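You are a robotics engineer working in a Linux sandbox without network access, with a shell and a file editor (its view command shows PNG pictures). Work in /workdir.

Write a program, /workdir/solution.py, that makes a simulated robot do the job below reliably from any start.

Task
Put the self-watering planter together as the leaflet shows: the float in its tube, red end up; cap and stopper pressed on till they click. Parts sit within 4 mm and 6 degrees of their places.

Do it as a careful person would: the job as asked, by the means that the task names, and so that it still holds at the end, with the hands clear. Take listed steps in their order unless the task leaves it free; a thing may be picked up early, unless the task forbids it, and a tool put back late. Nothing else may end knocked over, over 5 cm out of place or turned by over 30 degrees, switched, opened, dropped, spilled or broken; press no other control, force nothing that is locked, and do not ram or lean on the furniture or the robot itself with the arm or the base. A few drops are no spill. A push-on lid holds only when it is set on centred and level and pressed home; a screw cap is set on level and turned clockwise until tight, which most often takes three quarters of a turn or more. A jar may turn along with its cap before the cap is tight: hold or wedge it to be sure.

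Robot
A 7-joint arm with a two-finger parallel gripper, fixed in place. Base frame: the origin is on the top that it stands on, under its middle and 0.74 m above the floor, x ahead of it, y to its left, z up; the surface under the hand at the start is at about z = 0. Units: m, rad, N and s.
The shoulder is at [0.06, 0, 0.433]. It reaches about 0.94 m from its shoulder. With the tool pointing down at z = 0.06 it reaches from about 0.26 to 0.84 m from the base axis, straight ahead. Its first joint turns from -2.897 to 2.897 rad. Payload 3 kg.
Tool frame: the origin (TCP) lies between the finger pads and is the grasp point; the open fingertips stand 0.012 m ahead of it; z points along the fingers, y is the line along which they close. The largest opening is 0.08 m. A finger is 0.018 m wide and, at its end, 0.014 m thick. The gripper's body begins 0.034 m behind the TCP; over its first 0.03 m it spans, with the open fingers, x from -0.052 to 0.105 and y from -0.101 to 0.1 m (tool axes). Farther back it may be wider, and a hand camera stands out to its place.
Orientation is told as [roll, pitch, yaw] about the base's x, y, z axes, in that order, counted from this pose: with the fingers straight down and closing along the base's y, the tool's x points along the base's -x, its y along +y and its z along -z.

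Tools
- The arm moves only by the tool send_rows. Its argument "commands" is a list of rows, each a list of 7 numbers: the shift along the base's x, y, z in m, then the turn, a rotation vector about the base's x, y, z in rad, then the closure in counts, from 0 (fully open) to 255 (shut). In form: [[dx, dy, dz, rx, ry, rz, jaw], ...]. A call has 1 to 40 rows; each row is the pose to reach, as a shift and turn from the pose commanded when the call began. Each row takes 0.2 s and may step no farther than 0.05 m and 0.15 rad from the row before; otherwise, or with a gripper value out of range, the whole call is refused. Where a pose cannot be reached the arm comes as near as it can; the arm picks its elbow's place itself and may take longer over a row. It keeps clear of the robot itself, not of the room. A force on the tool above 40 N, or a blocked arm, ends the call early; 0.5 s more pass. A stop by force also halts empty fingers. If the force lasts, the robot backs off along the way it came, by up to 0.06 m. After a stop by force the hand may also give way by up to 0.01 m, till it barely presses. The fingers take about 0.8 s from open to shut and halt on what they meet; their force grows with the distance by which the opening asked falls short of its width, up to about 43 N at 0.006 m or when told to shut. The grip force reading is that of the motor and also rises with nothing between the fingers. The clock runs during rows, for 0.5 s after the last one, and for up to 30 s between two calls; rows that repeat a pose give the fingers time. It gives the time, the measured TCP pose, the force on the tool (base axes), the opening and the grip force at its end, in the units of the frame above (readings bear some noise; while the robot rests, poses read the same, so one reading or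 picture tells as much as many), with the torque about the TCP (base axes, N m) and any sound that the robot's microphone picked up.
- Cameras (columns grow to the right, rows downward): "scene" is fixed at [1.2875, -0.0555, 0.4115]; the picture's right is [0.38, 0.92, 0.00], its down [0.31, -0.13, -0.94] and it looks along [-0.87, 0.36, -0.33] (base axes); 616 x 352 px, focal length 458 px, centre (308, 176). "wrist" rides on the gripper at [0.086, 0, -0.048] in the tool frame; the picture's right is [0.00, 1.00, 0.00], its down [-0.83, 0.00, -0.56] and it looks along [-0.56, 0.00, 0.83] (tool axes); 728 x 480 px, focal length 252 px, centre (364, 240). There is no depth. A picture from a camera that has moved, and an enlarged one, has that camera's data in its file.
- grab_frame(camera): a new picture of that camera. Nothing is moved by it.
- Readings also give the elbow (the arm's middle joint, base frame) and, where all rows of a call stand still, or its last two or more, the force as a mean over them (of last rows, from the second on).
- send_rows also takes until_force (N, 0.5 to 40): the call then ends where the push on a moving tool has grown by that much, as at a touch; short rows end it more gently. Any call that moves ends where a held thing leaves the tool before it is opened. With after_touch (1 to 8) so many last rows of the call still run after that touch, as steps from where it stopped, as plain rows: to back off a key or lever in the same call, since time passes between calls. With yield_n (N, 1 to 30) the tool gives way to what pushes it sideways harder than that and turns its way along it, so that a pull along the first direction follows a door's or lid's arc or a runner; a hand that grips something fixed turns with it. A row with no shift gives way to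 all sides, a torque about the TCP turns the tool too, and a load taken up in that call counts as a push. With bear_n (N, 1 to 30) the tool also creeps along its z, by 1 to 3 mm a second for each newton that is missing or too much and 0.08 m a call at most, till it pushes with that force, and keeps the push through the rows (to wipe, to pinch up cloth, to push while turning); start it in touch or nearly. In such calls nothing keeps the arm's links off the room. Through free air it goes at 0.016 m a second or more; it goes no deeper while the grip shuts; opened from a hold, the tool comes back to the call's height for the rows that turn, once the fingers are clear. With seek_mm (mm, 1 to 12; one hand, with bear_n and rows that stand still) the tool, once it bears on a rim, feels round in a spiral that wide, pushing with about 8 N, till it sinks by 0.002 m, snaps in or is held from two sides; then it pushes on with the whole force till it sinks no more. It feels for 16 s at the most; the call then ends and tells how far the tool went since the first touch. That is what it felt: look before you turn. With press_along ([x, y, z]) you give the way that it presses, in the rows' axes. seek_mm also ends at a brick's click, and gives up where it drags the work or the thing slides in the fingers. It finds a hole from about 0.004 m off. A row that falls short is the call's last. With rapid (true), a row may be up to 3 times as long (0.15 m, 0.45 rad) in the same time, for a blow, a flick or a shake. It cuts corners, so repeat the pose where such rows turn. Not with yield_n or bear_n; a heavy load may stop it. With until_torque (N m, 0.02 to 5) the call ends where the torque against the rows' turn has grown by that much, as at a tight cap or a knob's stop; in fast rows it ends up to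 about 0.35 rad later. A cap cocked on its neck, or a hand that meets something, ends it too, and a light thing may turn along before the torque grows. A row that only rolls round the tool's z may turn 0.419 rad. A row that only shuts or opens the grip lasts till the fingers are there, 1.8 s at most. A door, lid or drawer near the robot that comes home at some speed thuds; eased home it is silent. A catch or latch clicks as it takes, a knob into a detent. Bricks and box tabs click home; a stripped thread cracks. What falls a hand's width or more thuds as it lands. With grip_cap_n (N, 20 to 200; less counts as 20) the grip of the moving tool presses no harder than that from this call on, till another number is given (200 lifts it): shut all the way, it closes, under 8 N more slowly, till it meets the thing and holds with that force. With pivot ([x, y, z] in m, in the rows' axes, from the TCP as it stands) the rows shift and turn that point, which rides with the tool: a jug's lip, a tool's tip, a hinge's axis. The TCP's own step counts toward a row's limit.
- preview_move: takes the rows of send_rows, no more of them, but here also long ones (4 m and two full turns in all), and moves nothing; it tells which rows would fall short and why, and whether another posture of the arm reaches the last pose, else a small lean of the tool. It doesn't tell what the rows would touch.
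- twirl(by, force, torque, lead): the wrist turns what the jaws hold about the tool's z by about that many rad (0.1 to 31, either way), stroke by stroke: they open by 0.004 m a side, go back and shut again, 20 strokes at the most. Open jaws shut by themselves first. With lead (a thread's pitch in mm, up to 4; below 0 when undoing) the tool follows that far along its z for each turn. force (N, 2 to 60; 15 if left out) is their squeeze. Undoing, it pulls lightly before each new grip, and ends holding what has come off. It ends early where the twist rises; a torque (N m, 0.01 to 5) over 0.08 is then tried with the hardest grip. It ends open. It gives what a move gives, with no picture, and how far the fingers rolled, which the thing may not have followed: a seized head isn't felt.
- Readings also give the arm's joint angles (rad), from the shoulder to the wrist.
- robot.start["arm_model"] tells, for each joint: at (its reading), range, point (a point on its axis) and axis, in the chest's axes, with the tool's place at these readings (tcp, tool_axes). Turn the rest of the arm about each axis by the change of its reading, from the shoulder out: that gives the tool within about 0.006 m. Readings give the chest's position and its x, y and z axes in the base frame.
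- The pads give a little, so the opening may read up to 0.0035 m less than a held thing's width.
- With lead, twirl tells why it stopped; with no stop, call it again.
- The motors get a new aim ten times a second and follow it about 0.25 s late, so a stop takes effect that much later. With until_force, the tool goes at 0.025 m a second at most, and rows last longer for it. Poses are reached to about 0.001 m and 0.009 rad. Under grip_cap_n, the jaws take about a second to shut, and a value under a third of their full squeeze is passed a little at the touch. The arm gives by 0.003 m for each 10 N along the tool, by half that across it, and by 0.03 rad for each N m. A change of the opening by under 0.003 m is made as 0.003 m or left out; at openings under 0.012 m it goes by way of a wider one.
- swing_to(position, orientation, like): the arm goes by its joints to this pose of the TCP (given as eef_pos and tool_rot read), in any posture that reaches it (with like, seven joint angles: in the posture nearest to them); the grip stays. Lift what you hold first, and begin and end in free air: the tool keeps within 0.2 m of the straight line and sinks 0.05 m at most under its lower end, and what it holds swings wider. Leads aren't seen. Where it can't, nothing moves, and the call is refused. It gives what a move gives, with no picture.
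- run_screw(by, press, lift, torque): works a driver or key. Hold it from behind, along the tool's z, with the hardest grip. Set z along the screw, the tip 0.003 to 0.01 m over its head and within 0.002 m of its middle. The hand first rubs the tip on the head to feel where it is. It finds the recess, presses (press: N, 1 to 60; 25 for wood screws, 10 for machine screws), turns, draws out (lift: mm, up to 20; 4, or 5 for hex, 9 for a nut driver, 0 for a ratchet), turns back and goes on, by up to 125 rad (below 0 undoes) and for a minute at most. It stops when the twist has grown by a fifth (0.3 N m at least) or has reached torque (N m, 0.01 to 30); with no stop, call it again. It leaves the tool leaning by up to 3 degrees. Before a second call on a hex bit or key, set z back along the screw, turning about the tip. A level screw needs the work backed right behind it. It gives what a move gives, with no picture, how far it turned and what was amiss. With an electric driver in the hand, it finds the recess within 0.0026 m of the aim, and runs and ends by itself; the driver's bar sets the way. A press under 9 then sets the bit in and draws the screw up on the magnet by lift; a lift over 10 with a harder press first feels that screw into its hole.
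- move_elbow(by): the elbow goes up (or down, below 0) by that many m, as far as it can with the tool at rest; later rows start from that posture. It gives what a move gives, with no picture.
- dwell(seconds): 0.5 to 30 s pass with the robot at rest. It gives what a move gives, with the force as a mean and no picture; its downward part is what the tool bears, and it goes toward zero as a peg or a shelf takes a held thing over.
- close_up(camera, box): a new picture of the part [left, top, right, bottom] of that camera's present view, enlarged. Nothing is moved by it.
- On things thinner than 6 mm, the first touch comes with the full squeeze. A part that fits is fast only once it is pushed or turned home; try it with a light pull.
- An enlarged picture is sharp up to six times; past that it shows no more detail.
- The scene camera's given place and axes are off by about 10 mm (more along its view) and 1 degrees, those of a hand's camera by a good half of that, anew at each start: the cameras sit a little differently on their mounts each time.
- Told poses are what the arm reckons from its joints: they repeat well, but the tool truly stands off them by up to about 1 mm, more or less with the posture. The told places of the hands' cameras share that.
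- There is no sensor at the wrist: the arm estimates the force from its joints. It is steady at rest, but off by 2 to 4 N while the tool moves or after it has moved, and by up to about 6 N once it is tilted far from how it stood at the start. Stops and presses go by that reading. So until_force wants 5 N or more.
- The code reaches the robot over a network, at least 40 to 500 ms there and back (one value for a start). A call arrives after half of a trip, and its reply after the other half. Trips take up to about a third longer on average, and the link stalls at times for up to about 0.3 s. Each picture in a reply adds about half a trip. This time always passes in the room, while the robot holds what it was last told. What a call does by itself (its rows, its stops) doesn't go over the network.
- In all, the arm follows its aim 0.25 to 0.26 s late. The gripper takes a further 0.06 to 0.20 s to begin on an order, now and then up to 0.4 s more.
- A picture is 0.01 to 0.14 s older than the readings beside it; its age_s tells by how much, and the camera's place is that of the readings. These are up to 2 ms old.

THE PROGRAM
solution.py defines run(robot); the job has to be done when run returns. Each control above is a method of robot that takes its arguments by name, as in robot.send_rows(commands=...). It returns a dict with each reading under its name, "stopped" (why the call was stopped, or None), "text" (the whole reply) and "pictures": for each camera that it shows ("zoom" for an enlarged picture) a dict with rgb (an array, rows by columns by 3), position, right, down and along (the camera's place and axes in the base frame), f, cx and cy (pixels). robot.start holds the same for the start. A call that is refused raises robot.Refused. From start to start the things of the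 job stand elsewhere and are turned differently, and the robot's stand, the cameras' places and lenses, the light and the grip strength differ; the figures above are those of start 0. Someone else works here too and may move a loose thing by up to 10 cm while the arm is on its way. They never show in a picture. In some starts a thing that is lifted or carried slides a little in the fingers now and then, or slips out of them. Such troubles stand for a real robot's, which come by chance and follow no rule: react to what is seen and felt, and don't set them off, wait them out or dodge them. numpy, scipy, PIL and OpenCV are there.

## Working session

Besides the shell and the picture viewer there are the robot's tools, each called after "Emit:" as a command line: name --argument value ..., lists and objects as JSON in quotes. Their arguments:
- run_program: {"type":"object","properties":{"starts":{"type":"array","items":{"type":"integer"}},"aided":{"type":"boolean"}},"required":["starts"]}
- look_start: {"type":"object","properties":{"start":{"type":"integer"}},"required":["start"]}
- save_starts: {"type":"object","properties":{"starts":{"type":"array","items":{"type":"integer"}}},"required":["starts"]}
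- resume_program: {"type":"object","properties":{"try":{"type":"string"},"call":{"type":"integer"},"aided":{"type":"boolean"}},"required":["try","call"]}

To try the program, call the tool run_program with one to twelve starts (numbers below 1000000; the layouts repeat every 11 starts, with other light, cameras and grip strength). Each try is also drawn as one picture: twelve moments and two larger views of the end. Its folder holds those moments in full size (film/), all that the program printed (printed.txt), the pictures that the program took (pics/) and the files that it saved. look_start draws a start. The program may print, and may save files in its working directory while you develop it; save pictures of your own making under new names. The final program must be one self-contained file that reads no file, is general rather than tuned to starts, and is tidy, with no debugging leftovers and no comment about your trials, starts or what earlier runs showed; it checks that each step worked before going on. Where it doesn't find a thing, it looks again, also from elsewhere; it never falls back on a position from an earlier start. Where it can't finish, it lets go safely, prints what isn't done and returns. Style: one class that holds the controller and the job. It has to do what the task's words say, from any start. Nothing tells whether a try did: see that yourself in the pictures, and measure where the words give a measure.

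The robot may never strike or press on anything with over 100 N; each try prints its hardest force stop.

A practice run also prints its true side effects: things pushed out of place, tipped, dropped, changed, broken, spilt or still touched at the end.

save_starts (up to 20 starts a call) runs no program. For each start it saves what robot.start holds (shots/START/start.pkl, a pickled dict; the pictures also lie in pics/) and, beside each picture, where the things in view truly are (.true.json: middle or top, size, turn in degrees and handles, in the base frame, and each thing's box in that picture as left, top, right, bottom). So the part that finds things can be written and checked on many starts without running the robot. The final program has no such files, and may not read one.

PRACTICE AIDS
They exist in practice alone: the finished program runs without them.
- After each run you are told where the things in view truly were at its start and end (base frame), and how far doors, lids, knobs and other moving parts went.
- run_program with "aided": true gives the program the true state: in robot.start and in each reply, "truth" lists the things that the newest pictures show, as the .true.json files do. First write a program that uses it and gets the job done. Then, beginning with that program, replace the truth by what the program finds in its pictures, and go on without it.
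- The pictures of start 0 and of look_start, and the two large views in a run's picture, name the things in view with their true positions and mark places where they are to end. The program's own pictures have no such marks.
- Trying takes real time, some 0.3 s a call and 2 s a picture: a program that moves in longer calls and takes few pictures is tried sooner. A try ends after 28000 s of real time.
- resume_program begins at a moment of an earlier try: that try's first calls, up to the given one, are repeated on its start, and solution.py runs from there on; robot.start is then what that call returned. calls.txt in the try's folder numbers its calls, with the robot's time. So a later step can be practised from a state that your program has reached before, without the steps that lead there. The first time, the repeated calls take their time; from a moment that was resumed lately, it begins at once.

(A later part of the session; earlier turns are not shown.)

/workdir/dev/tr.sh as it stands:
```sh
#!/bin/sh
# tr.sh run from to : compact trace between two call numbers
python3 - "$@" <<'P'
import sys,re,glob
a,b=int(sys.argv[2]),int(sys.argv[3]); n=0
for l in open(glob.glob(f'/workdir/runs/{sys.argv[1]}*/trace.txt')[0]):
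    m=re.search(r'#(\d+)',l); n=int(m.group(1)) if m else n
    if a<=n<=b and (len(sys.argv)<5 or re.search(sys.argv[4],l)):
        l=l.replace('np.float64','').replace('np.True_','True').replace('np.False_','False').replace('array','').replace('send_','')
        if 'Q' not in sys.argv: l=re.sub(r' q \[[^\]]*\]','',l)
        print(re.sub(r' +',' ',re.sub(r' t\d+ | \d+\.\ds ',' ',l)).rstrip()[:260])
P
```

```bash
            return [shifted(pose, 0.035 * UP)]
        obstacles, loaded = self.obstacles(item, pose), self.bodies(item.part.width, (item.part, grasp))
        raised = shifted(pose, 0.014 * UP)
        if norm(self.trough.place[:2, 3] - pose[:2]) < 0.1:
            return [shifted(pose, 0.05 * UP)]
        for reach, angle in itertools.product(np.arange(0, 0.13, 0.015), np.arange(12) * np.pi / 6):
            out = shifted(raised, reach * turn(angle * UP)[:, 0])
            lift = [raised, out, shifted(out, 0.085 * UP)]
            if all(self.strain(step) < 1 and clearance(step, loaded, obstacles) > room
                   for leg, room in ((lift[1:], 0.008), (lift[:2], 0.001)) for step in spread(leg, 0.015, 1)):
                return lift
        return None

    def plan(self, item, target):
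        """The cheapest hold with which the arm can take a thing to its seat, with the way there; or None."""
        holds, known, tries = self.holds(item), {}, 0
        while holds and tries < 30:
            hold = min(holds, key=lambda option: option.cost)
            if hold.release is None:
                key = tuple(hold.grasp[:3].round(3).flat)
                if key not in known:
                    known[key] = self.releases(item, hold.grasp, target, hold.pose[3])
                if known[key]:
                    hold.release = known[key][0]
                    hold.cost += hold.release.cost - LEAST_RELEASE_COST
                    continue
            else:
                tries += 1
                if self.complete(item, hold):
                    return hold
                for other in holds:
                    other.cost += 1.5 * (norm((other.pose - hold.pose)[3:5] * [1, 2]) < 0.3)
            holds = [other for other in holds if other is not hold]
        return None

    def complete(self, item, hold):
        """Finds the ways to a hold and from there to its release; False where the arm can't follow any."""
        hold.lift = self.way_out(item, hold.pose, hold.grasp)
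        if hold.lift:
            onward = self.routes(hold.lift[-1], hold.release.hover, item.part.width, (item.part, hold.grasp), item)
            for hold.route, carry in zip(self.routes(self.pose, hold.hover, hold.opening), itertools.cycle(onward)):
                if self.in_reach([*hold.route, hold.pose, *hold.lift, *carry, hold.release.pose]):
                    return True
        return False

    def free_seats(self, item, place):
        """Places on the bare table before the row where a thing can be put down, upright or else on its side."""
        around = cKDTree(self.obstacles(item)[:, :2])
        middle = local(self.row, self.trough.place[:3, 3])[0]
        points = [apply(self.row, [middle + along, -0.19, 0]) for along in np.arange(-0.3, 0.31, 0.075)]
        points = [point for point in points if around.query(point[:2])[0] > 0.09]
        points.sort(key=lambda point: abs(norm((point - SHOULDER)[:2]) - 0.47))
        rests = [np.eye(4)] if tilt(place) < 2.3 else [on_side(item.part, side) for side in (1, -1)]
        return [seat(item.part, None, point, drop=(0, 0.009), rest=rest) for point in points[:2] for rest in rests]

    # ------------------------------------------------------------ looking

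    def look(self, around=None):
        """A picture of the wrist camera, enlarged to the given points if there are any."""
        tool = tool_frame(self.pose)
        if around is None:
            picture = self.robot.grab_frame(camera='wrist')['pictures']['wrist']
        else:
            whole = self.robot.start['pictures']['wrist']
            size = np.array(whole['rgb'].shape[1::-1])
            pixels = project(SimpleNamespace(eye=tool @ self.camera @ self.mount, f=whole['f'], centre=size / 2), around)
            low, high = np.clip(pixels.min(0) - 25, 0, size - 120), np.clip(pixels.max(0) + 25, 120, size)
            picture = self.robot.close_up(camera='wrist', box=[int(edge) for edge in (*low, *high)])['pictures']['zoom']
        return screened(make_view(picture, self.gains, self.mount),
                        [(tool, finger_boxes(self.reading['finger_gap'])), (np.eye(4), [MOUNTING_PLATE, POLE])])

    def hover_over(self, point, distance, yaw=None, lean=0.4):
        """Brings the camera to look at a point from about that far; that lean of the hand looks straight down."""
        sight = self.camera[:3, :3] @ np.array([0, -0.2, 0.98])
        obstacles, options = self.obstacles(), []
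        bodies = self.bodies(0.08, self.held and (self.held.part, self.grasp))
        for angles in itertools.product(np.arange(24) * np.pi / 12, (0.4, 0.2, 0.0, -0.2, -0.4, 0.6)):
            tool = tool_frame(np.array([0, 0, 0, *angles, 0]))
            tool[:3, 3] = point[:3] - apply(tool, self.camera[:3, 3] + distance * sight)
            tool[2, 3] = max(tool[2, 3], self.lowest)
            pose = pose_of(tool)
            if self.strain(pose) < 0.8 and clearance(pose, bodies, obstacles, 0.04) > 0.03:
                turning = 0.25 * abs(pose[3] - self.pose[3]) if yaw is None else abs(wrap(pose[3] - yaw))
                options.append((2 * abs(pose[4] - lean) + self.strain(pose) + turning, pose))
        routes = (self.route_to(pose) for _, pose in sorted(options, key=lambda option: option[0])[:12])
        route = next(filter(None, routes), None)
        return route is not None and self.follow(route)

    def candidates(self, view, item, near, radius, rests=None):
        """(support, place) of what resembles a thing in a view and is no other thing, the best first."""
        kind = item.part
        ground = self.ground if kind.size[0] < 0.1 else lambda point: 0.0
        others = [other.place[:3, 3] for other in self.things
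                  if other is not item and other.part is kind and not other.missing]
        return [(quality, settled(view, kind, place, ground(place[:3, 3])) if rests is None else place)
                for quality, place in detect(view, kind, rests or standing(kind), near, radius, ground)
                if all(norm(other - place[:3, 3]) > 0.025 for other in others)]

    def adopt(self, view, item, near, radius):
        """Searches a view for a standing thing that isn't where it was, or hasn't been seen yet."""
        for quality, place in self.candidates(view, item, near, radius)[:1]:
            if quality > item.part.sure:
                item.place, item.missing = place, False
                return True
        return False

    def confirm(self, view, item):
        """Refines a loose thing's place; False where the view doesn't show it there."""
        spin = 0.1 if item.part.symmetry or tilt(item.place) > 0.5 else 0
        place = align([view], item.part, item.place, (0.005, 0.005, 0, 0, 0, spin))
        seen = support(view, item.part, place) > 0.6 * item.part.sure
        if seen and item.part not in (TROUGH, BOARD):
            item.place = place
        return seen

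    def refresh(self, view):
        """Brings the places of the loose things in a view up to date; returns the ids of those that it shows."""
        shown = []
        for item in self.things:
            if item.place is None or item.carrier or item is self.held or item.part in (TROUGH, BOARD):
                continue
            if norm(item.place[:3, 3] - view.eye[:3, 3]) < 0.45 and outline(view, item.part, item.place).share > 0.4:
                if not item.missing and self.confirm(view, item):
                    shown.append(id(item))
                elif item.missing or contrast(view, item.part, item.place)[0] < 0.1:
                    if item.part is not TUBE and self.adopt(view, item, item.place[:3, 3], 0.13):
                        shown.append(id(item))
        return shown

    def stations(self):
        """Points of the table to look at: along the line of work that the scene camera shows, then all in reach."""
        picture = self.robot.grab_frame(camera='scene')['pictures']['scene']
        view = make_view(picture, colour_cast(picture['rgb']), np.eye(4))
        troughs = detect(view, TROUGH, standing(TROUGH), SHOULDER, 0.8)
        trough = troughs[0][1] if troughs else upright(*self.pose[:2], 0, azimuth(self.pose) + np.pi / 2)
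        boards = [found for side in (-0.3, 0.3)
                  for found in detect(view, BOARD, standing(BOARD), apply(trough, [side, 0, 0]), 0.12)]
        quality, board = max(boards, key=lambda found: found[0], default=(0, None))
        self.set_row(board if quality > BOARD.sure else trough, 0.02)
        along = self.row[:3, 0] * np.sign(self.row[:3, 0] @ (trough[:3, 3] - SHOULDER))
        yield from (trough[:3, 3] * [1, 1, 0] + side * along for side in (0, -0.3, 0.3))
        grid = [SHOULDER * [1, 1, 0] + turn(angle * UP)[:, 0] * radius
                for angle in np.arange(-2.2, 2.3, 0.55) for radius in (0.38, 0.65)]
        yield from sorted(grid, key=lambda point: norm(point - trough[:3, 3]))[:9]

    def set_row(self, place, margin=0.0):
        place = upright(*place[:2, 3], 0, heading(place) + np.pi * (local(place, SHOULDER)[1] > 0))
        self.row = place @ frame((0, -margin, 0))

    def survey(self):
        """Finds all things and what stands around them, and calibrates the camera on the way."""
        self.grip(0.08)
        pairs, views = [], []
        for count, point in enumerate(self.stations(), 1):
            self.lowest = 0.3
            if self.hover_over(point, 0.42):
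                first = self.look()
                aside = [shifted(self.pose, side * tool_frame(self.pose)[:3, 1]) for side in (0.04, -0.04)]
                self.follow([min(aside, key=lambda pose: self.strain(pose) + local(self.row, pose[:3])[1])])
                pairs.append((first, self.look()))
                views += pairs[-1]
                self.study(views, first)
            self.lowest = 0.0
            if count < 3:
                continue
            self.clutter = self.unexplained(pairs)
            if count == 3 or not any(item.missing for item in self.things):
                point = point if self.board.missing else self.board.place[:3, 3]
                for yaw in (1.6, 3.1):
                    if self.hover_over(point, 0.3, azimuth(point) + yaw):
                        views.append(self.look())
                        self.study(views, views[-1])
                self.clutter = self.unexplained(pairs)
            if not any(item.missing for item in self.things):
                return

    def study(self, views, view):
        """Looks for the things still missing in a new view, and fits the camera's mount to all that is known."""
        for item in self.things:
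            if item.missing and item.part not in (BOARD, TUBE):
                self.adopt(view, item, view.eye[:3, 3], 0.35)
        if self.board.missing and not self.float.missing and self.adopt(view, self.board, self.float.place[:3, 3], 0.15):
            self.board.place = min((self.board.place @ upright(0, 0, 0, flip) for flip in (0, np.pi)),
                                   key=lambda place: norm(apply(place, RACK[0]) - self.float.place[:3, 3]))
        if not self.board.missing:
            self.set_row(self.board.place)
            if self.tube.missing:
                self.adopt(view, self.tube, apply(self.board.place, TUBE_SOCKET), 0.015)
        known = [(item, [other for other in views if norm(other.eye[:3, 3] - item.place[:3, 3]) < 0.55] or [view])
                 for item in self.things if not item.missing]
        for item, near in known:
            if item.part not in (TROUGH, BOARD, DECK):
                level = self.ground(item.place[:3, 3])
                item.place = settled(near[-1], item.part, item.place, min(level, 0.009))
        sightings = [entry for entry in known if entry[0].part in (DECK, STOPPER, CAP, BASKET) or len(known) < 5]
        if sightings:
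            self.mount = calibrate(sightings, self.mount)
        for other in views:
            other.eye = other.told @ self.mount
        for item, near in known:
            item.place = align(near, item.part, item.place, (0.01, 0.01, 0, 0, 0, 0.05 * bool(item.part.symmetry)), 0.008)

    def unexplained(self, pairs):
        """The raised points in pairs of views that belong to no known thing, each with a column down to the table."""
        points = np.vstack([np.zeros((0, 3))] + [raised_points(*pair) for pair in pairs])
        known = np.vstack([ROBOT_SKIN] + [apply(item.place, item.part.skin) for item in self.things if not item.missing])
        points = points[cKDTree(known[:, :2]).query(points[:, :2])[0] > 0.04]
        columns = [points[points[:, 2] > drop] - drop * UP for drop in np.arange(0, 0.4, 0.025)]
        return np.unique(np.round(np.vstack(columns) / 0.012), axis=0) * 0.012

    def find(self, item):
        """Looks for a loose thing, however it lies: from above its last place, then from round about."""
        if item.place is None:
            self.survey()
            return not item.missing
        kind, last = item.part, apply(item.place, item.part.middle) * [1, 1, 0]
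        item.missing, self.lowest = True, 0.16
        for shift in ((0, 0), (0, -0.12), (0.14, 0), (-0.14, 0), (0, 0.1), (0, -0.26), (0.2, -0.2), (-0.2, -0.2)):
            point = last + self.row[:3, :2] @ shift
            if not self.hover_over(point, 0.3):
                continue
            views = [self.look()]
            found = [entry for rests in (standing(kind), *fallen(kind))
                     for entry in self.candidates(views[0], item, point, 0.16, rests)[:3] if entry[0] > 0.5 * kind.sure]
            if not found:
                continue
            point = apply(max(found, key=lambda entry: entry[0])[1], kind.middle)
            if self.hover_over(point, 0.24, self.pose[3] + np.pi / 2 * np.sign(azimuth(point) + 0.8 - self.pose[3]), 0.1):
                views.append(self.look())
            quality, place = max((locate(views, kind, place) for _, place in found), key=lambda entry: entry[0])
            if quality > 0.85 * kind.sure:
                item.place, item.missing = place, False
                break
        self.lowest = 0.0
        return not item.missing

    def find_planter(self):
        """Measures the trough from above, by its deck once that is in; it looks farther where it was moved."""
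        base = self.deck if self.deck.carrier else self.trough
        looks = base.part.seated
        for distance, yaw in ((0.25, None), (0.34, heading(base.place)), (0.3, heading(base.place) + np.pi)):
            if not self.hover_over(base.place[:2, 3].tolist() + [0.07], distance, yaw):
                continue
            view = self.uncovered(self.look(), base)
            place = align([view], looks, base.place, (0.005, 0.005, 0, 0, 0, 0.03))
            found = [(support(view, looks, place), place)]
            if found[0][0] < 0.7:
                level = base.place[2, 3]
                found += [(quality, settled(view, looks, place, level)) for quality, place in
                          detect(view, looks, standing(looks), base.place[:3, 3], 0.14, lambda point: level)]
            quality, place = max(found, key=lambda entry: entry[0])
            if quality > 0.5:
                place = place @ upright(0, 0, 0, np.pi * (abs(wrap(heading(place) - heading(base.place))) > np.pi / 2))
                self.shift_assembly(self.trough, place @ np.linalg.inv(base.place) @ self.trough.place)
                return True
        return False

    def uncovered(self, view, carrier):
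        """The view, knowing what the load and the things built into a carrier hide of it."""
        covers = [(item.place, item.part.bounds) for item in self.things if item.carrier and carrier.part is DECK
                  and item.part in (BASKET, SEEDLING, STOPPER, TUBE)]
        return screened(view, covers + ([(self.load_place(), self.held.part.bounds)] if self.held else []))

    def shift_assembly(self, base, place):
        """Puts a thing at a new place, along with all that is built into it."""
        change = place @ np.linalg.inv(base.place)
        for item in self.things:
            if item.carrier is base:
                self.shift_assembly(item, change @ item.place)
        base.place = place

    def sight_carrier(self, view, carrier):
        """Refines the place of what a part goes into; False where the view doesn't show it there."""
        view, looks = self.uncovered(view, carrier), carrier.part.seated
        place = align([view], looks, carrier.place, (0.004, 0.004, 0, 0, 0, 0.02 * bool(looks.symmetry)))
        line = outline(view, looks, place)
        seen = len(line.points) > 20 and support(view, looks, place) > 0.45 * min(1, line.share / 0.6)
        if carrier.part is TROUGH:
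            return seen and norm(place[:3, 3] - carrier.place[:3, 3]) < 0.006
        if seen:
            self.shift_assembly(carrier, place)
        return seen

    def sight_load(self, view):
        """Measures how the held thing lies in the fingers."""
        kind, tool = self.held.part, tool_frame(self.pose)
        give = (0.002, 0.0005, 0.002, 0.01, 0.03, 0.03) if kind is DECK else (0.002, 0.0005, 0.002, 0, 0.03, 0)
        fits = [align([view], kind, self.load_place(), give, reach, tool) for reach in (0.003, 0.012)]
        quality = [support(view, kind, fit) for fit in fits]
        self.grasp = np.linalg.inv(tool) @ fits[int(quality[1] > quality[0] + 0.05)]

    # ------------------------------------------------------------ handling

    def pick(self, item, targets):
        """Takes a thing with a hold that suits one of the seats; returns that seat once the thing is lifted."""
        for _ in range(5):
            plans = ((target, self.plan(item, target)) for target in targets(item))
            target, hold = next((plan for plan in plans if plan[1]), (None, None))
            if hold is None:
                return None
            before = [(other, other.place) for other in self.things if not other.missing]
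            grasped = item.place
            self.grip(hold.opening)
            if not self.follow(hold.route):
                continue
            if id(item) not in self.refresh(self.look()) and not self.find(item):
                return None
            if any(displacement(other.part, place, other.place) > 0.005 for other, place in before):
                continue
            shift = apply(item.place, item.part.tips * UP) - apply(grasped, item.part.tips * UP)
            route = [shifted(hold.hover, shift)]
            if norm(self.pose - hold.hover) > 1e-6:
                route = self.route_to(route[0])
            if not route or not self.follow(route):
                continue
            if self.move([shifted(hold.pose, shift)], 0.005, until_force=8) and self.between_fingers(item):
                self.grip(0)
                if abs(self.reading['finger_gap'] + 0.0015 - item.part.width) < 0.005:
                    self.held, self.grasp = item, hold.grasp
                    self.move([shifted(pose, shift) for pose in hold.lift], 0.012)
                    return target
                self.grip(hold.opening)
            self.move([shifted(self.pose, 0.055 * hold.way)], 0.015)
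        return None

    def between_fingers(self, item):
        view = self.look()
        place = align([view], item.part, item.place, (0.002, 0.002, 0, 0, 0, 0.02 * bool(item.part.symmetry)), 0.003)
        return norm(place[:3, 3] - item.place[:3, 3]) < 0.004 and (
            contrast(view, item.part, place)[0] > 0.08 or support(view, item.part, place) > 0.3)

    def insert(self, target):
        """Lowers the held thing into its seat and lets go of it there; False where it is still in the hand or lost."""
        item, carrier, sought = self.held, target.carrier, False
        for miss in [(0, 0, 0)] * 3 + list(ring(0.002, 0, count=6)):
            release = self.bring_over(target)
            if not self.held:
                return False
            if release is None:
                continue
            around = [apply(self.load_place(), corners(item.part.bounds))]
            around += [apply(carrier.place, corners(carrier.part.bounds))] if carrier else []
            view = self.look(np.vstack(around))
            self.sight_load(view)
            if carrier and not self.sight_carrier(view, carrier) and not sought:
                sought = True
                self.find_planter()
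                continue
            place = frame(miss) @ seat_place(target, release.spin)
            home = pose_of(place @ np.linalg.inv(self.grasp), self.pose[3])
            if norm((home - release.pose)[3:]) < 0.15 and self.lower(target, home, release.drop):
                item.place = frame((self.pose - home)[:3] * [1, 1, 0]) @ place
                self.let_go(release.way)
                return True
            if not self.held:
                return False
            self.move([np.r_[self.pose[:2], max(self.pose[2], release.hover[2]), self.pose[3:]]], 0.01)
        return False

    def bring_over(self, target):
        """Carries the held thing to just over its seat; returns the release that it is ready for."""
        releases = self.releases(self.held, self.grasp, target, self.pose[3])[:8] if self.held else []
        for release in releases:
            route = self.route_to(release.hover, [release.pose])
            if route:
                return release if self.follow(route) else None
        return None

    def lower(self, target, home, drop):
        """Takes the held thing down till it is home, or as near as it is to be let go; False where it met a rim."""
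        self.clicked = False
        if not self.move([shifted(home, (target.depth + above) * UP) for above in (0.018, 0.005)], 0.012):
            return False
        self.move([shifted(home, (drop or -0.003) * UP)], 0.003, until_force=6)
        if self.held and target.clicks:
            if self.pose[2] - home[2] > 0.7 * target.depth:
                self.send([self.pose] * 2, bear_n=10, seek_mm=3, press_along=[0, 0, -1])
            for force in (12, 20, 30):
                if self.held and not self.clicked and self.pose[2] - home[2] < 0.7 * target.depth:
                    self.move([np.r_[self.pose[:2], home[2] - 0.002 - 0.0004 * force, self.pose[3:]]], 0.001,
                              until_force=force)
            return bool(self.held) and self.clicked
        return bool(self.held) and self.pose[2] - home[2] - drop < 0.003

    def let_go(self, way):
        width, self.held = self.held.part.width, None
        self.grip(width + 0.007)
        self.move([shifted(self.pose, way * distance) for distance in (0.02, 0.07)], 0.012)

    def put_aside(self):
        """Frees the hand: on the bare table if it can, else by lowering its load till it touches."""
        item = self.held
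        for target in self.free_seats(item, self.load_place()):
            if self.held and self.insert(target):
                return
        if self.held:
            self.move([shifted(self.pose, -apply(self.load_place(), item.part.skin)[:, 2].min() * UP)], 0.005, until_force=6)
        if self.held:
            item.place, item.missing = self.load_place(), True
            self.let_go(UP)

    def inspect(self, item, target):
        """Whether a thing sits in its seat, as seen from where the hand is, or else from above."""
        looks, place = item.part.seated, seat_place(target)
        for attempt in range(3):
            if attempt and not self.hover_over(apply(place, item.part.bounds[0].sum(0) * UP), 0.17,
                                               self.pose[3] + np.pi / 2 * (attempt - 1), 0.4 / attempt):
                continue
            view = self.look()
            spins = np.arange(12) * np.pi / 12 if item.part is SEEDLING else [0]
            start = max((item.place @ upright(0, 0, 0, spin) for spin in spins),
                        key=lambda spun: contrast(view, looks, spun)[0])
            fit = align([view], looks, start, (0.002, 0.002, 0.0005, 0, 0, 0.1 * bool(looks.symmetry)), 0.003)
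            if support(view, looks, fit) > 0.35 and norm(fit[:3, 3] - place[:3, 3]) < 0.005:
                if looks.symmetry:
                    item.place = fit
                return not looks.symmetry or abs(wrap(heading(fit) - heading(place), looks.symmetry)) < 0.1
        item.missing = True
        return False

    def build_in(self, target):
        """One step of the leaflet; True once a thing sits in the seat."""
        item, failed = None, set()
        for _ in range(10):
            if item is None or id(item) in failed:
                item = min((other for other in self.things if other.part is target.part and not other.carrier),
                           key=lambda other: (id(other) in failed, other.missing or norm(other.place[:2, 3])))
            goal = (not item.missing or self.find(item)) and self.pick(
                item, lambda item: [target, *self.free_seats(item, item.place)])
            if not goal:
                if id(item) in failed:
                    return False
                failed.add(id(item))
            elif self.held and self.insert(goal) and goal is target and self.inspect(item, target):
                item.carrier, target.filled = target.carrier, item
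                return True
            if self.held:
                self.put_aside()
        return False

    def steps(self):
        """The seats in the order of the leaflet."""
        yield seat(DECK, self.trough, (0, 0, 0.058), 0.012)
        yield seat(STOPPER, self.deck, (0, 0, 0.015), 0.009, clicks=True)
        yield seat(TUBE, self.deck, (GAUGE_HOLE, 0, -0.048), 0.053)
        yield seat(FLOAT, self.tube, (0, 0, 0.004), 0.1, (0.027, 0.045))
        yield seat(CAP, self.tube, (0, 0, 0.094), 0.01, clicks=True)
        baskets = [seat(BASKET, self.deck, (x, 0, -0.03), 0.035, (0, 0.003)) for x in BASKET_HOLES]
        yield from baskets
        for basket in baskets:
            basket.filled.place = self.deck.place @ frame(local(self.deck.place, basket.filled.place[:3, 3]))
            yield seat(SEEDLING, basket.filled, (0, 0, 0.004), 0.042, (0, 0.018))

    def run(self):
        self.survey()
        if self.trough.missing or not self.find_planter():
            print('Not done: the trough was not found, so nothing is assembled.')
            return
        if not self.board.missing and local(self.trough.place, self.board.place[:3, 3])[0] < 0:
            self.trough.place = self.trough.place @ upright(0, 0, 0, np.pi)
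        for target in self.steps():
            if not self.build_in(target):
                print(f'Not done: the {target.part.name} is not in its place, nor is what follows it in the leaflet.')
                break
        self.hover_over(self.trough.place[:3, 3], 0.36)


def run(robot):
    PlanterAssembler(robot).run()
E
python3 - <<'E'
def sub(f,a,b,n=1):
    s=open(f).read(); assert s.count(a)>=1,(f,a); open(f,'w').write(s.replace(a,b,n))
sub('src/d_job.py','depth=0.0, drop=0.0,','depth=0.0, drop=(0, 0),')
sub('src/d_job.py',"self.hover_over(base.place[:2, 3].tolist() + [0.07], distance, yaw)","self.hover_over(np.r_[base.place[:2, 3], 0.07], distance, yaw)")
sub('src/a_geometry.py','''def round_skin(''','''def balls(points, radius):
    return np.c_[points, np.full(len(points), radius)]


def round_skin(''')
p='src/b_parts.py'
sub(p,"FLOAT_SOCKET = np.array([-0.03, -0.045, 0.009])\n","RACK = box((-0.113, -0.01), (-0.065, -0.025), (0.009, 0.035))\n")
sub(p,"box_skin(box((-0.113, -0.01), (-0.065, -0.025), (0.009, 0.035)))]))","box_skin(RACK)]), sure=0.5)")
sub(p,"symmetry=np.pi), walls)","symmetry=np.pi), walls, sure=0.6)")
sub(p,"width=0.0304,","sure=0.72, width=0.0304,")
sub(p,"width=0.0306,","sure=0.7, width=0.0306,")
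sub(p,"width=0.0225,","sure=0.62, width=0.0225,")
sub(p,"width=0.012,","sure=0.5, width=0.012,")
sub(p,"width=0.03,","sure=0.7, width=0.03,")
sub(p,"width=0.058,","sure=0.72, width=0.058,")
sub(p,"width=0.0365,","sure=0.55, width=0.0365,")
sub(p,"""    handling: width between the pads, level""","""    handling: the support that makes a find sure, the width between the pads, the level""")
open(p,'a').write('''

def displacement(kind, before, after):
    """How far a part has moved, a turn that doesn't show left aside."""
    ends = corners(kind.bounds) * (1 if kind.symmetry else UP)
    flips = (0, np.pi) if kind.symmetry == np.pi else (0,)
    return min(norm(apply(before, ends) - apply(after @ upright(0, 0, 0, flip), ends)).max() for flip in flips)


def laid(kind, angle):
    """A part on the ground, turned about its y, with its middle over the origin."""
    axes = turn([0, angle, 0])
    return frame(np.r_[-(axes @ kind.skin.mean(0))[:2], -(kind.skin @ axes[2]).min()], axes)


def on_side(kind, side=1):
    return min((laid(kind, side * angle) for angle in np.arange(1.2, 1.9, 0.02)),
               key=lambda place: apply(place, kind.skin.mean(0))[2])


def standing(looks):
    """The ways in which a part may stand, as far as its first solid tells them apart."""
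    oblong = looks.size[0] > 1.2 * looks.size[1]
    return [upright(0, 0, 0, yaw) for yaw in (np.arange(24) * np.pi / 24 if oblong else [0])]


def fallen(kind):
    """The other ways in which a part may come to lie, by their kind: on its side and upside down."""
    if kind is DECK:
        return []
    side = on_side(kind)
    sides = [[upright(0, 0, 0, yaw) @ side for yaw in half + np.arange(12) * np.pi / 12] for half in (0, np.pi)]
    return sides + [[laid(kind, np.pi)]] * (kind in (STOPPER, BASKET))


def grips(kind, place, ground):
    """(rank, tool frame, the part's frame) of each way to have a part between the pads."""
    spins, leans = np.arange(48) * np.pi / 24, list(enumerate(kind.leans))
    if tilt(place) > 0.3:
        leans = [(4 * abs(wrap(lean)), lean) for lean in np.arange(-3.1, 3.15, 0.1)]
        if tilt(place) < 2.8:
            spins = np.arctan2(place[2, 1], place[2, 0]) + np.array([0, np.pi])
    for (rank, lean), spin in itertools.product(leans, spins):
        height = kind.tips + max(0.012 * np.cos(lean) + 0.009 * abs(np.sin(lean)), 0.006)
        spun = place @ upright(0, 0, 0, spin)
        tool = spun @ tool_frame(np.array([0.003 * (kind is SEEDLING) * np.sin(lean), 0, height, 0, lean, 0]))
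        tool[2, 3] += max(0, ground + 0.002 - apply(tool, corners(finger_boxes(kind.width)[:2]))[:, 2].min())
        if tool[2, 2] < -0.6:
            yield rank, tool, place if kind.symmetry else spun
''')
v='src/c_vision.py'
s=open(v).read(); a=s.index('def standing(looks)'); b=s.index('def settled(')
s=s[:a]+s[b:]
s=s.replace('''def calibrate(''','''def locate(views, looks, place):
    """(support, place) of a find that is fitted to several views: as it is thought to rest, or else freely."""
    spin = 0.1 if looks.symmetry or tilt(place) > 0.5 else 0
    resting = align(views, looks, place, (0.005, 0.005, 0, 0, 0, spin), 0.006)
    free = align(views, looks, place, (0.01, 0.01, 0.01, 0.15, 0.15, spin), 0.015)
    quality = [np.mean([support(view, looks, fit) for view in views]) for fit in (resting, free)]
    return (quality[1] - 0.1, free) if quality[1] - 0.1 > quality[0] else (quality[0], resting)


def calibrate(''')
open(v,'w').write(s)
t='dev/trace.py'
sub(t,"_wrap('pick',lambda s,r,i,t:(r,i.part.name))","_wrap('pick',lambda s,r,i,t:(bool(r),i.part.name,'aside' if r and not r.carrier else ''))\n_wrap('find_planter',lambda s,r:(r,_err(s.trough)))\n_wrap('put_aside',lambda s,r:'')")
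sub(t,"_wrap('insert',lambda s,r,t:(r,s.clicked))","_wrap('insert',lambda s,r,t:(r,t.part.name))\n_wrap('lower',lambda s,r,t,h,d:(r,t.part.name,round((s.pose[2]-h[2])*1e3,1),round(d*1e3),h[3:].round(2)))")
E
./mk.sh
```

```text
1444 solution.py
```

Emit:
run_program --starts '[4,7,1]' --aided true

```text
start 4: the program ran to its end; ended at 725 s after 350 calls; force stops 9, the hardest at 46 N; side effects: none; picture: runs/015_start4/film.png
truly, at the start (base frame, m): planter trough middle [0.403, 0.262, 0.035], turned 11.0 degrees; planter deck middle [0.079, 0.27, 0.012], turned 14.0 degrees; gauge tube middle [0.645, 0.235, 0.061], turned 0.0 degrees; gauge float middle [0.705, 0.235, 0.053], turned 0.0 degrees; net basket middle [0.635, 0.315, 0.032], turned 0.0 degrees; seedling plug middle [0.775, 0.315, 0.056], turned 0.0 degrees; net basket middle [0.707, 0.315, 0.032], turned 0.0 degrees; seedling plug middle [0.838, 0.315, 0.056], turned 0.0 degrees; filler stopper middle [0.835, 0.235, 0.021], turned 0.0 degrees; gauge cap middle [0.77, 0.235, 0.016], turned 0.0 degrees; yellow t-shirt middle [0.526, 0.508, 0.032], its own corners (two of the hem, then the upper outer ends) [[0.531, 0.429, 0.001], [0.522, 0.501, 0.001], [0.624, 0.557, 0.001], [0.449, 0.453, 0.001]], the middle of its top edge [0.548, 0.592, 0.005], 20% lying open; seedling board middle [0.735, 0.28, 0.018], turned 0.0 degrees
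truly, at the end (base frame, m): planter trough middle [0.403, 0.261, 0.035], turned 11.0 degrees; planter deck middle [0.402, 0.26, 0.07], turned 11.0 degrees; gauge tube middle [0.508, 0.28, 0.062], turned 0.0 degrees; gauge float middle [0.508, 0.279, 0.058], turned -3.0 degrees; net basket middle [0.457, 0.271, 0.051], turned 10.0 degrees; seedling plug middle [0.458, 0.272, 0.079], turned -28.0 degrees; net basket middle [0.347, 0.25, 0.051], turned 18.0 degrees; seedling plug middle [0.33, 0.277, 0.094], turned 93.0 degrees; filler stopper middle [0.402, 0.26, 0.084], turned -4.0 degrees; gauge cap middle [0.508, 0.28, 0.111], turned 7.0 degrees; yellow t-shirt middle [0.526, 0.508, 0.032], its own corners (two of the hem, then the upper outer ends) [[0.531, 0.429, 0.001], [0.522, 0.501, 0.001], [0.624, 0.557, 0.001], [0.449, 0.453, 0.001]], the middle of its top edge [0.548, 0.592, 0.005], 20% lying open; seedling board middle [0.735, 0.28, 0.018], turned 0.0 degrees
Not done: the seedling is not in its place, nor is what follows it in the leaflet.

start 7: the program ran to its end; ended at 538 s after 272 calls; force stops 9, the hardest at 60 N; side effects: none; picture: runs/015_start7/film.png
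truly, at the start (base frame, m): planter trough middle [0.305, 0.265, 0.035], turned -13.0 degrees; planter deck middle [0.007, 0.274, 0.012], turned 7.0 degrees; gauge tube middle [0.545, 0.235, 0.061], turned 0.0 degrees; gauge float middle [0.605, 0.235, 0.053], turned 0.0 degrees; net basket middle [0.535, 0.315, 0.032], turned 0.0 degrees; seedling plug middle [0.675, 0.315, 0.056], turned 0.0 degrees; net basket middle [0.607, 0.315, 0.032], turned 0.0 degrees; seedling plug middle [0.738, 0.315, 0.056], turned 0.0 degrees; filler stopper middle [0.735, 0.235, 0.021], turned 0.0 degrees; gauge cap middle [0.67, 0.235, 0.016], turned 0.0 degrees; seedling board middle [0.635, 0.28, 0.018], turned 0.0 degrees
truly, at the end (base frame, m): planter trough middle [0.305, 0.265, 0.035], turned -13.0 degrees; planter deck middle [0.305, 0.264, 0.07], turned -13.0 degrees; gauge tube middle [0.41, 0.24, 0.062], turned 11.0 degrees; gauge float middle [0.409, 0.239, 0.058], turned 8.0 degrees; net basket middle [0.359, 0.251, 0.051], turned 25.0 degrees; seedling plug middle [0.359, 0.253, 0.079], turned -22.0 degrees; net basket middle [0.25, 0.277, 0.051], turned 2.0 degrees; seedling plug middle [0.529, 0.081, 0.047], turned -23.0 degrees; filler stopper middle [0.305, 0.264, 0.084], turned 1.0 degrees; gauge cap middle [0.41, 0.24, 0.111], turned 2.0 degrees; planter leaflet middle [-0.015, 0.529, 0.133], turned -7.0 degrees; yellow t-shirt middle [0.426, 0.508, 0.032], its own corners (two of the hem, then the upper outer ends) [[0.431, 0.429, 0.001], [0.422, 0.501, 0.001], [0.524, 0.557, 0.001], [0.349, 0.453, 0.001]], the middle of its top edge [0.448, 0.592, 0.005], 20% lying open
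Not done: the seedling is not in its place, nor is what follows it in the leaflet.

start 1: the program ran to its end; ended at 654 s after 336 calls; force stops 6, the hardest at 50 N; side effects: none; picture: runs/015_start1/film.png
truly, at the start (base frame, m): planter trough middle [0.312, 0.268, 0.035], turned 1.0 degrees; planter deck middle [0.007, 0.296, 0.012], turned 24.0 degrees; gauge tube middle [0.545, 0.235, 0.061], turned 0.0 degrees; gauge float middle [0.605, 0.235, 0.053], turned 0.0 degrees; net basket middle [0.535, 0.315, 0.032], turned 0.0 degrees; seedling plug middle [0.675, 0.315, 0.056], turned 0.0 degrees; net basket middle [0.607, 0.315, 0.032], turned 0.0 degrees; seedling plug middle [0.738, 0.315, 0.056], turned 0.0 degrees; filler stopper middle [0.735, 0.235, 0.021], turned 0.0 degrees; gauge cap middle [0.67, 0.235, 0.016], turned 0.0 degrees; seedling board middle [0.635, 0.28, 0.018], turned 0.0 degrees
truly, at the end (base frame, m): planter trough middle [0.312, 0.268, 0.035], turned 1.0 degrees; planter deck middle [0.313, 0.267, 0.07], turned 1.0 degrees; gauge tube middle [0.422, 0.27, 0.062], turned 2.0 degrees; gauge float middle [0.422, 0.269, 0.058], turned 0.0 degrees; net basket middle [0.37, 0.268, 0.051], turned 2.0 degrees; seedling plug middle [0.37, 0.27, 0.079], turned -10.0 degrees; net basket middle [0.257, 0.266, 0.051], turned 8.0 degrees; seedling plug middle [0.393, 0.312, 0.082], turned -25.0 degrees; filler stopper middle [0.313, 0.267, 0.084], turned 1.0 degrees; gauge cap middle [0.422, 0.27, 0.111], turned 2.0 degrees; yellow t-shirt middle [0.426, 0.508, 0.032], its own corners (two of the hem, then the upper outer ends) [[0.431, 0.429, 0.001], [0.422, 0.501, 0.001], [0.524, 0.557, 0.001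], [0.349, 0.453, 0.001]], the middle of its top edge [0.448, 0.592, 0.005], 20% lying open; seedling board middle [0.635, 0.28, 0.018], turned 0.0 degrees
Not done: the seedling is not in its place, nor is what follows it in the leaflet.
```

```bash
cd /workdir; dev/tr.sh 015_start7 0 999 '^(plan|lower|inspect|find|put)|limit|block|left|seek|False' | cut -c1-175 | head -48
```

```text
find_planter #24 (True, 'trough@[0.304 0.265 0.035] err[-1.2 0.3 0. ] dyaw0.3 tilt0.0/0')
plan #25 ('deck', (([ 0.007, 0.274, 0.021, 4.445, -0.12 , 0. ]), 0.048, ([0., 0., 1.]), (1.87)))
lower #38 (True, 'deck', (0.1), 0, ([ 4.1 , -0.12, 0. ]))
inspect #41 (True, 'deck@[0.304 0.265 0.071] err[0.2 0.2 0.6] dyaw0.0 tilt0.0/0', ([0.4, 0. , 0.6]))
plan #42 ('stopper', (([ 0.735, 0.236, 0.032, 2.225, -0.12 , 0. ]), 0.049, ([0., 0., 1.]), (2.67)))
lower #57 (True, 'stopper', (-1.7), 0, ([ 2.26, -0.12, 0. ]))
inspect #60 (True, 'stopper@[0.303 0.265 0.086] err[-2.6 0.2 1.6] tilt0.0/0', ([-0.2, 0.5, 0. ]))
plan #61 ('tube', (([0.545, 0.235, 0.1 , 2.225, 0. , 0. ]), 0.04, ([0., 0., 1.]), (0.86)))
lower #74 (True, 'tube', (-0.4), 0, ([2.26, 0.01, 0. ]))
inspect #77 (True, 'tube@[0.41 0.241 0.063] err[-1.8 -0.2 0.6] tilt0.0/0', ([-0.2, 0.2, 0. ]))
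plan #78 ('float', (([ 0.604, 0.235, 0.094, 2.225, -0.12 , 0. ]), 0.03, ([0., 0., 1.]), (3.6)))
lower #91 (True, 'float', (30.6), 31, ([ 2.26, -0.12, 0. ]))
inspect #94 (True, 'float@[0.41 0.242 0.059] err[-2.8 1.3 0.6] tilt0.0/0', ([0., 0., 0.]))
plan #95 ('cap', (([0.669, 0.235, 0.024, 0.916, 0. , 0. ]), 0.048, ([0., 0., 1.]), (3.59)))
plan #102 ('cap', (([0.668, 0.235, 0.024, 0.785, 0. , 0. ]), 0.048, ([0., 0., 1.]), (3.46)))
lower #116 (False, 'cap', (10.3), 0, ([ 0.82, -0. , -0. ]))
lower #125 (True, 'cap', (-2.7), 0, ([ 0.82, -0.02, 0. ]))
inspect #128 (True, 'cap@[0.411 0.243 0.112] err[0.8 3.1 0.6] tilt0.0/0', ([ 0.9, -1.5, 0. ]))
plan #129 ('basket', (([ 0.535, 0.315, 0.06 , 0.131, -0.12 , 0. ]), 0.076, ([0., 0., 1.]), (3.25)))
lower #142 (True, 'basket', (-0.9), 0, ([ 0.56, -0.13, -0. ]))
inspect #145 (True, 'basket@[0.357 0.252 0.052] err[-1.5 0.5 0.6] tilt0.0/0', ([-0.7, -0.8, 0. ]))
plan #146 ('basket', (([ 0.606, 0.315, 0.06 , 0.524, -0.12 , 0. ]), 0.076, ([0., 0., 1.]), (3.01)))
lower #159 (True, 'basket', (-0.6), 0, ([ 0.56, -0.14, 0. ]))
inspect #162 (True, 'basket@[0.25 0.278 0.052] err[-0.2 0.6 0.6] tilt0.0/0', ([0.4, 0.7, 0. ]))
plan #163 ('seedling', (([0.673, 0.317, 0.064, 3.111, 0.62 , 0. ]), 0.054, ([-0.581, 0.018, 0.814]), (3.49)))
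lower #177 (True, 'seedling', (10.8), 11, ([2.78, 0.61, 0. ]))
inspect #180 (False, 'seedling@[0.358 0.251 0.079] err[-0.9 -0.7 0.5] dyaw0.6 tilt0.0/0', ([ 0.3, 0.7, -0.2]))
plan #180 ('seedling', None)
plan #180 ('seedling', None)
plan #180 ('seedling', None)
pick #180 (False, 'seedling', '')
plan #181 ('seedling', (([0.736, 0.315, 0.064, 2.921, 0.55 , 0. ]), 0.054, ([-0.51 , 0.114, 0.853]), (4.9)))
plan #185 ('seedling', (([0.736, 0.316, 0.064, 3.047, 0.55 , 0. ]), 0.054, ([-0.52 , 0.05 , 0.853]), (4.93)))
 #195 [0.357 0.253 0.179] [2.78 0.56 0. ] gap 0.0339 F [-1.5, -0.2, 3.3] row 32: the force on the tool passed its limit at 52 N (the readings are from after the stop)
 #198 [0.357 0.253 0.178] [ 2.78 0.55 -0.01] gap 0.0339 F [-0.4, 0.5, 5.5] row 10: the force on the tool passed its limit at 40 N (the readings are from after the stop)
 #201 [0.355 0.253 0.178] [ 2.78 0.56 -0. ] gap 0.0342 F [-0.8, 1.3, -0.9] row 8: the force on the tool passed its limit at 60 N (the readings are from after the stop)
 #204 [0.358 0.252 0.177] [2.78 0.56 0. ] gap 0.0342 F [-1.2, 2.1, 3.8] row 8: the force on the tool passed its limit at 43 N (the readings are from after the stop)
 #207 [0.357 0.252 0.177] [2.79 0.55 0.01] gap 0.0342 F [-0.4, 1.1, 4.6] row 8: the force on the tool passed its limit at 41 N (the readings are from after the stop)
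 #210 [0.357 0.252 0.175] [2.78 0.56 0. ] gap 0.0346 F [-0.8, 0.3, 4.0] row 8: the force on the tool passed its limit at 60 N (the readings are from after the stop)
 #213 [0.357 0.252 0.175] [2.79 0.55 0.01] gap 0.0346 F [-1.2, 1.3, 2.9] row 8: the force on the tool passed its limit at 41 N (the readings are from after the stop)
 #216 [0.357 0.252 0.172] [2.78 0.56 0.01] gap 0.0355 F [0.0, 0.8, -1.3] row 8: the force on the tool passed its limit at 54 N (the readings are from after the stop)
 #219 [0.357 0.252 0.169] [2.78 0.55 0.01] gap 0.0355 F [0.0, -0.6, 5.8] row 8: the force on the tool passed its limit at 50 N (the readings are from after the stop)
insert #220 (False, 'seedling')
lower #225 (True, 'seedling', (-3.0), 0, ([ 2.75, 0.65, -0. ]))
put_aside #227
plan #228 ('seedling', (([ 0.528, 0.092, 0.055, 2.749, 0.55 , -0. ]), 0.054, ([-0.483, 0.2 , 0.853]), (4.86)))
plan #232 ('seedling', (([0.528, 0.083, 0.055, 2.684, 0.55 , 0. ]), 0.054, ([-0.469, 0.231, 0.853]), (4.88)))
plan #239 ('seedling', (([0.528, 0.082, 0.055, 2.679, 0.55 , 0. ]), 0.054, ([-0.468, 0.233, 0.853]), (4.88)))
```

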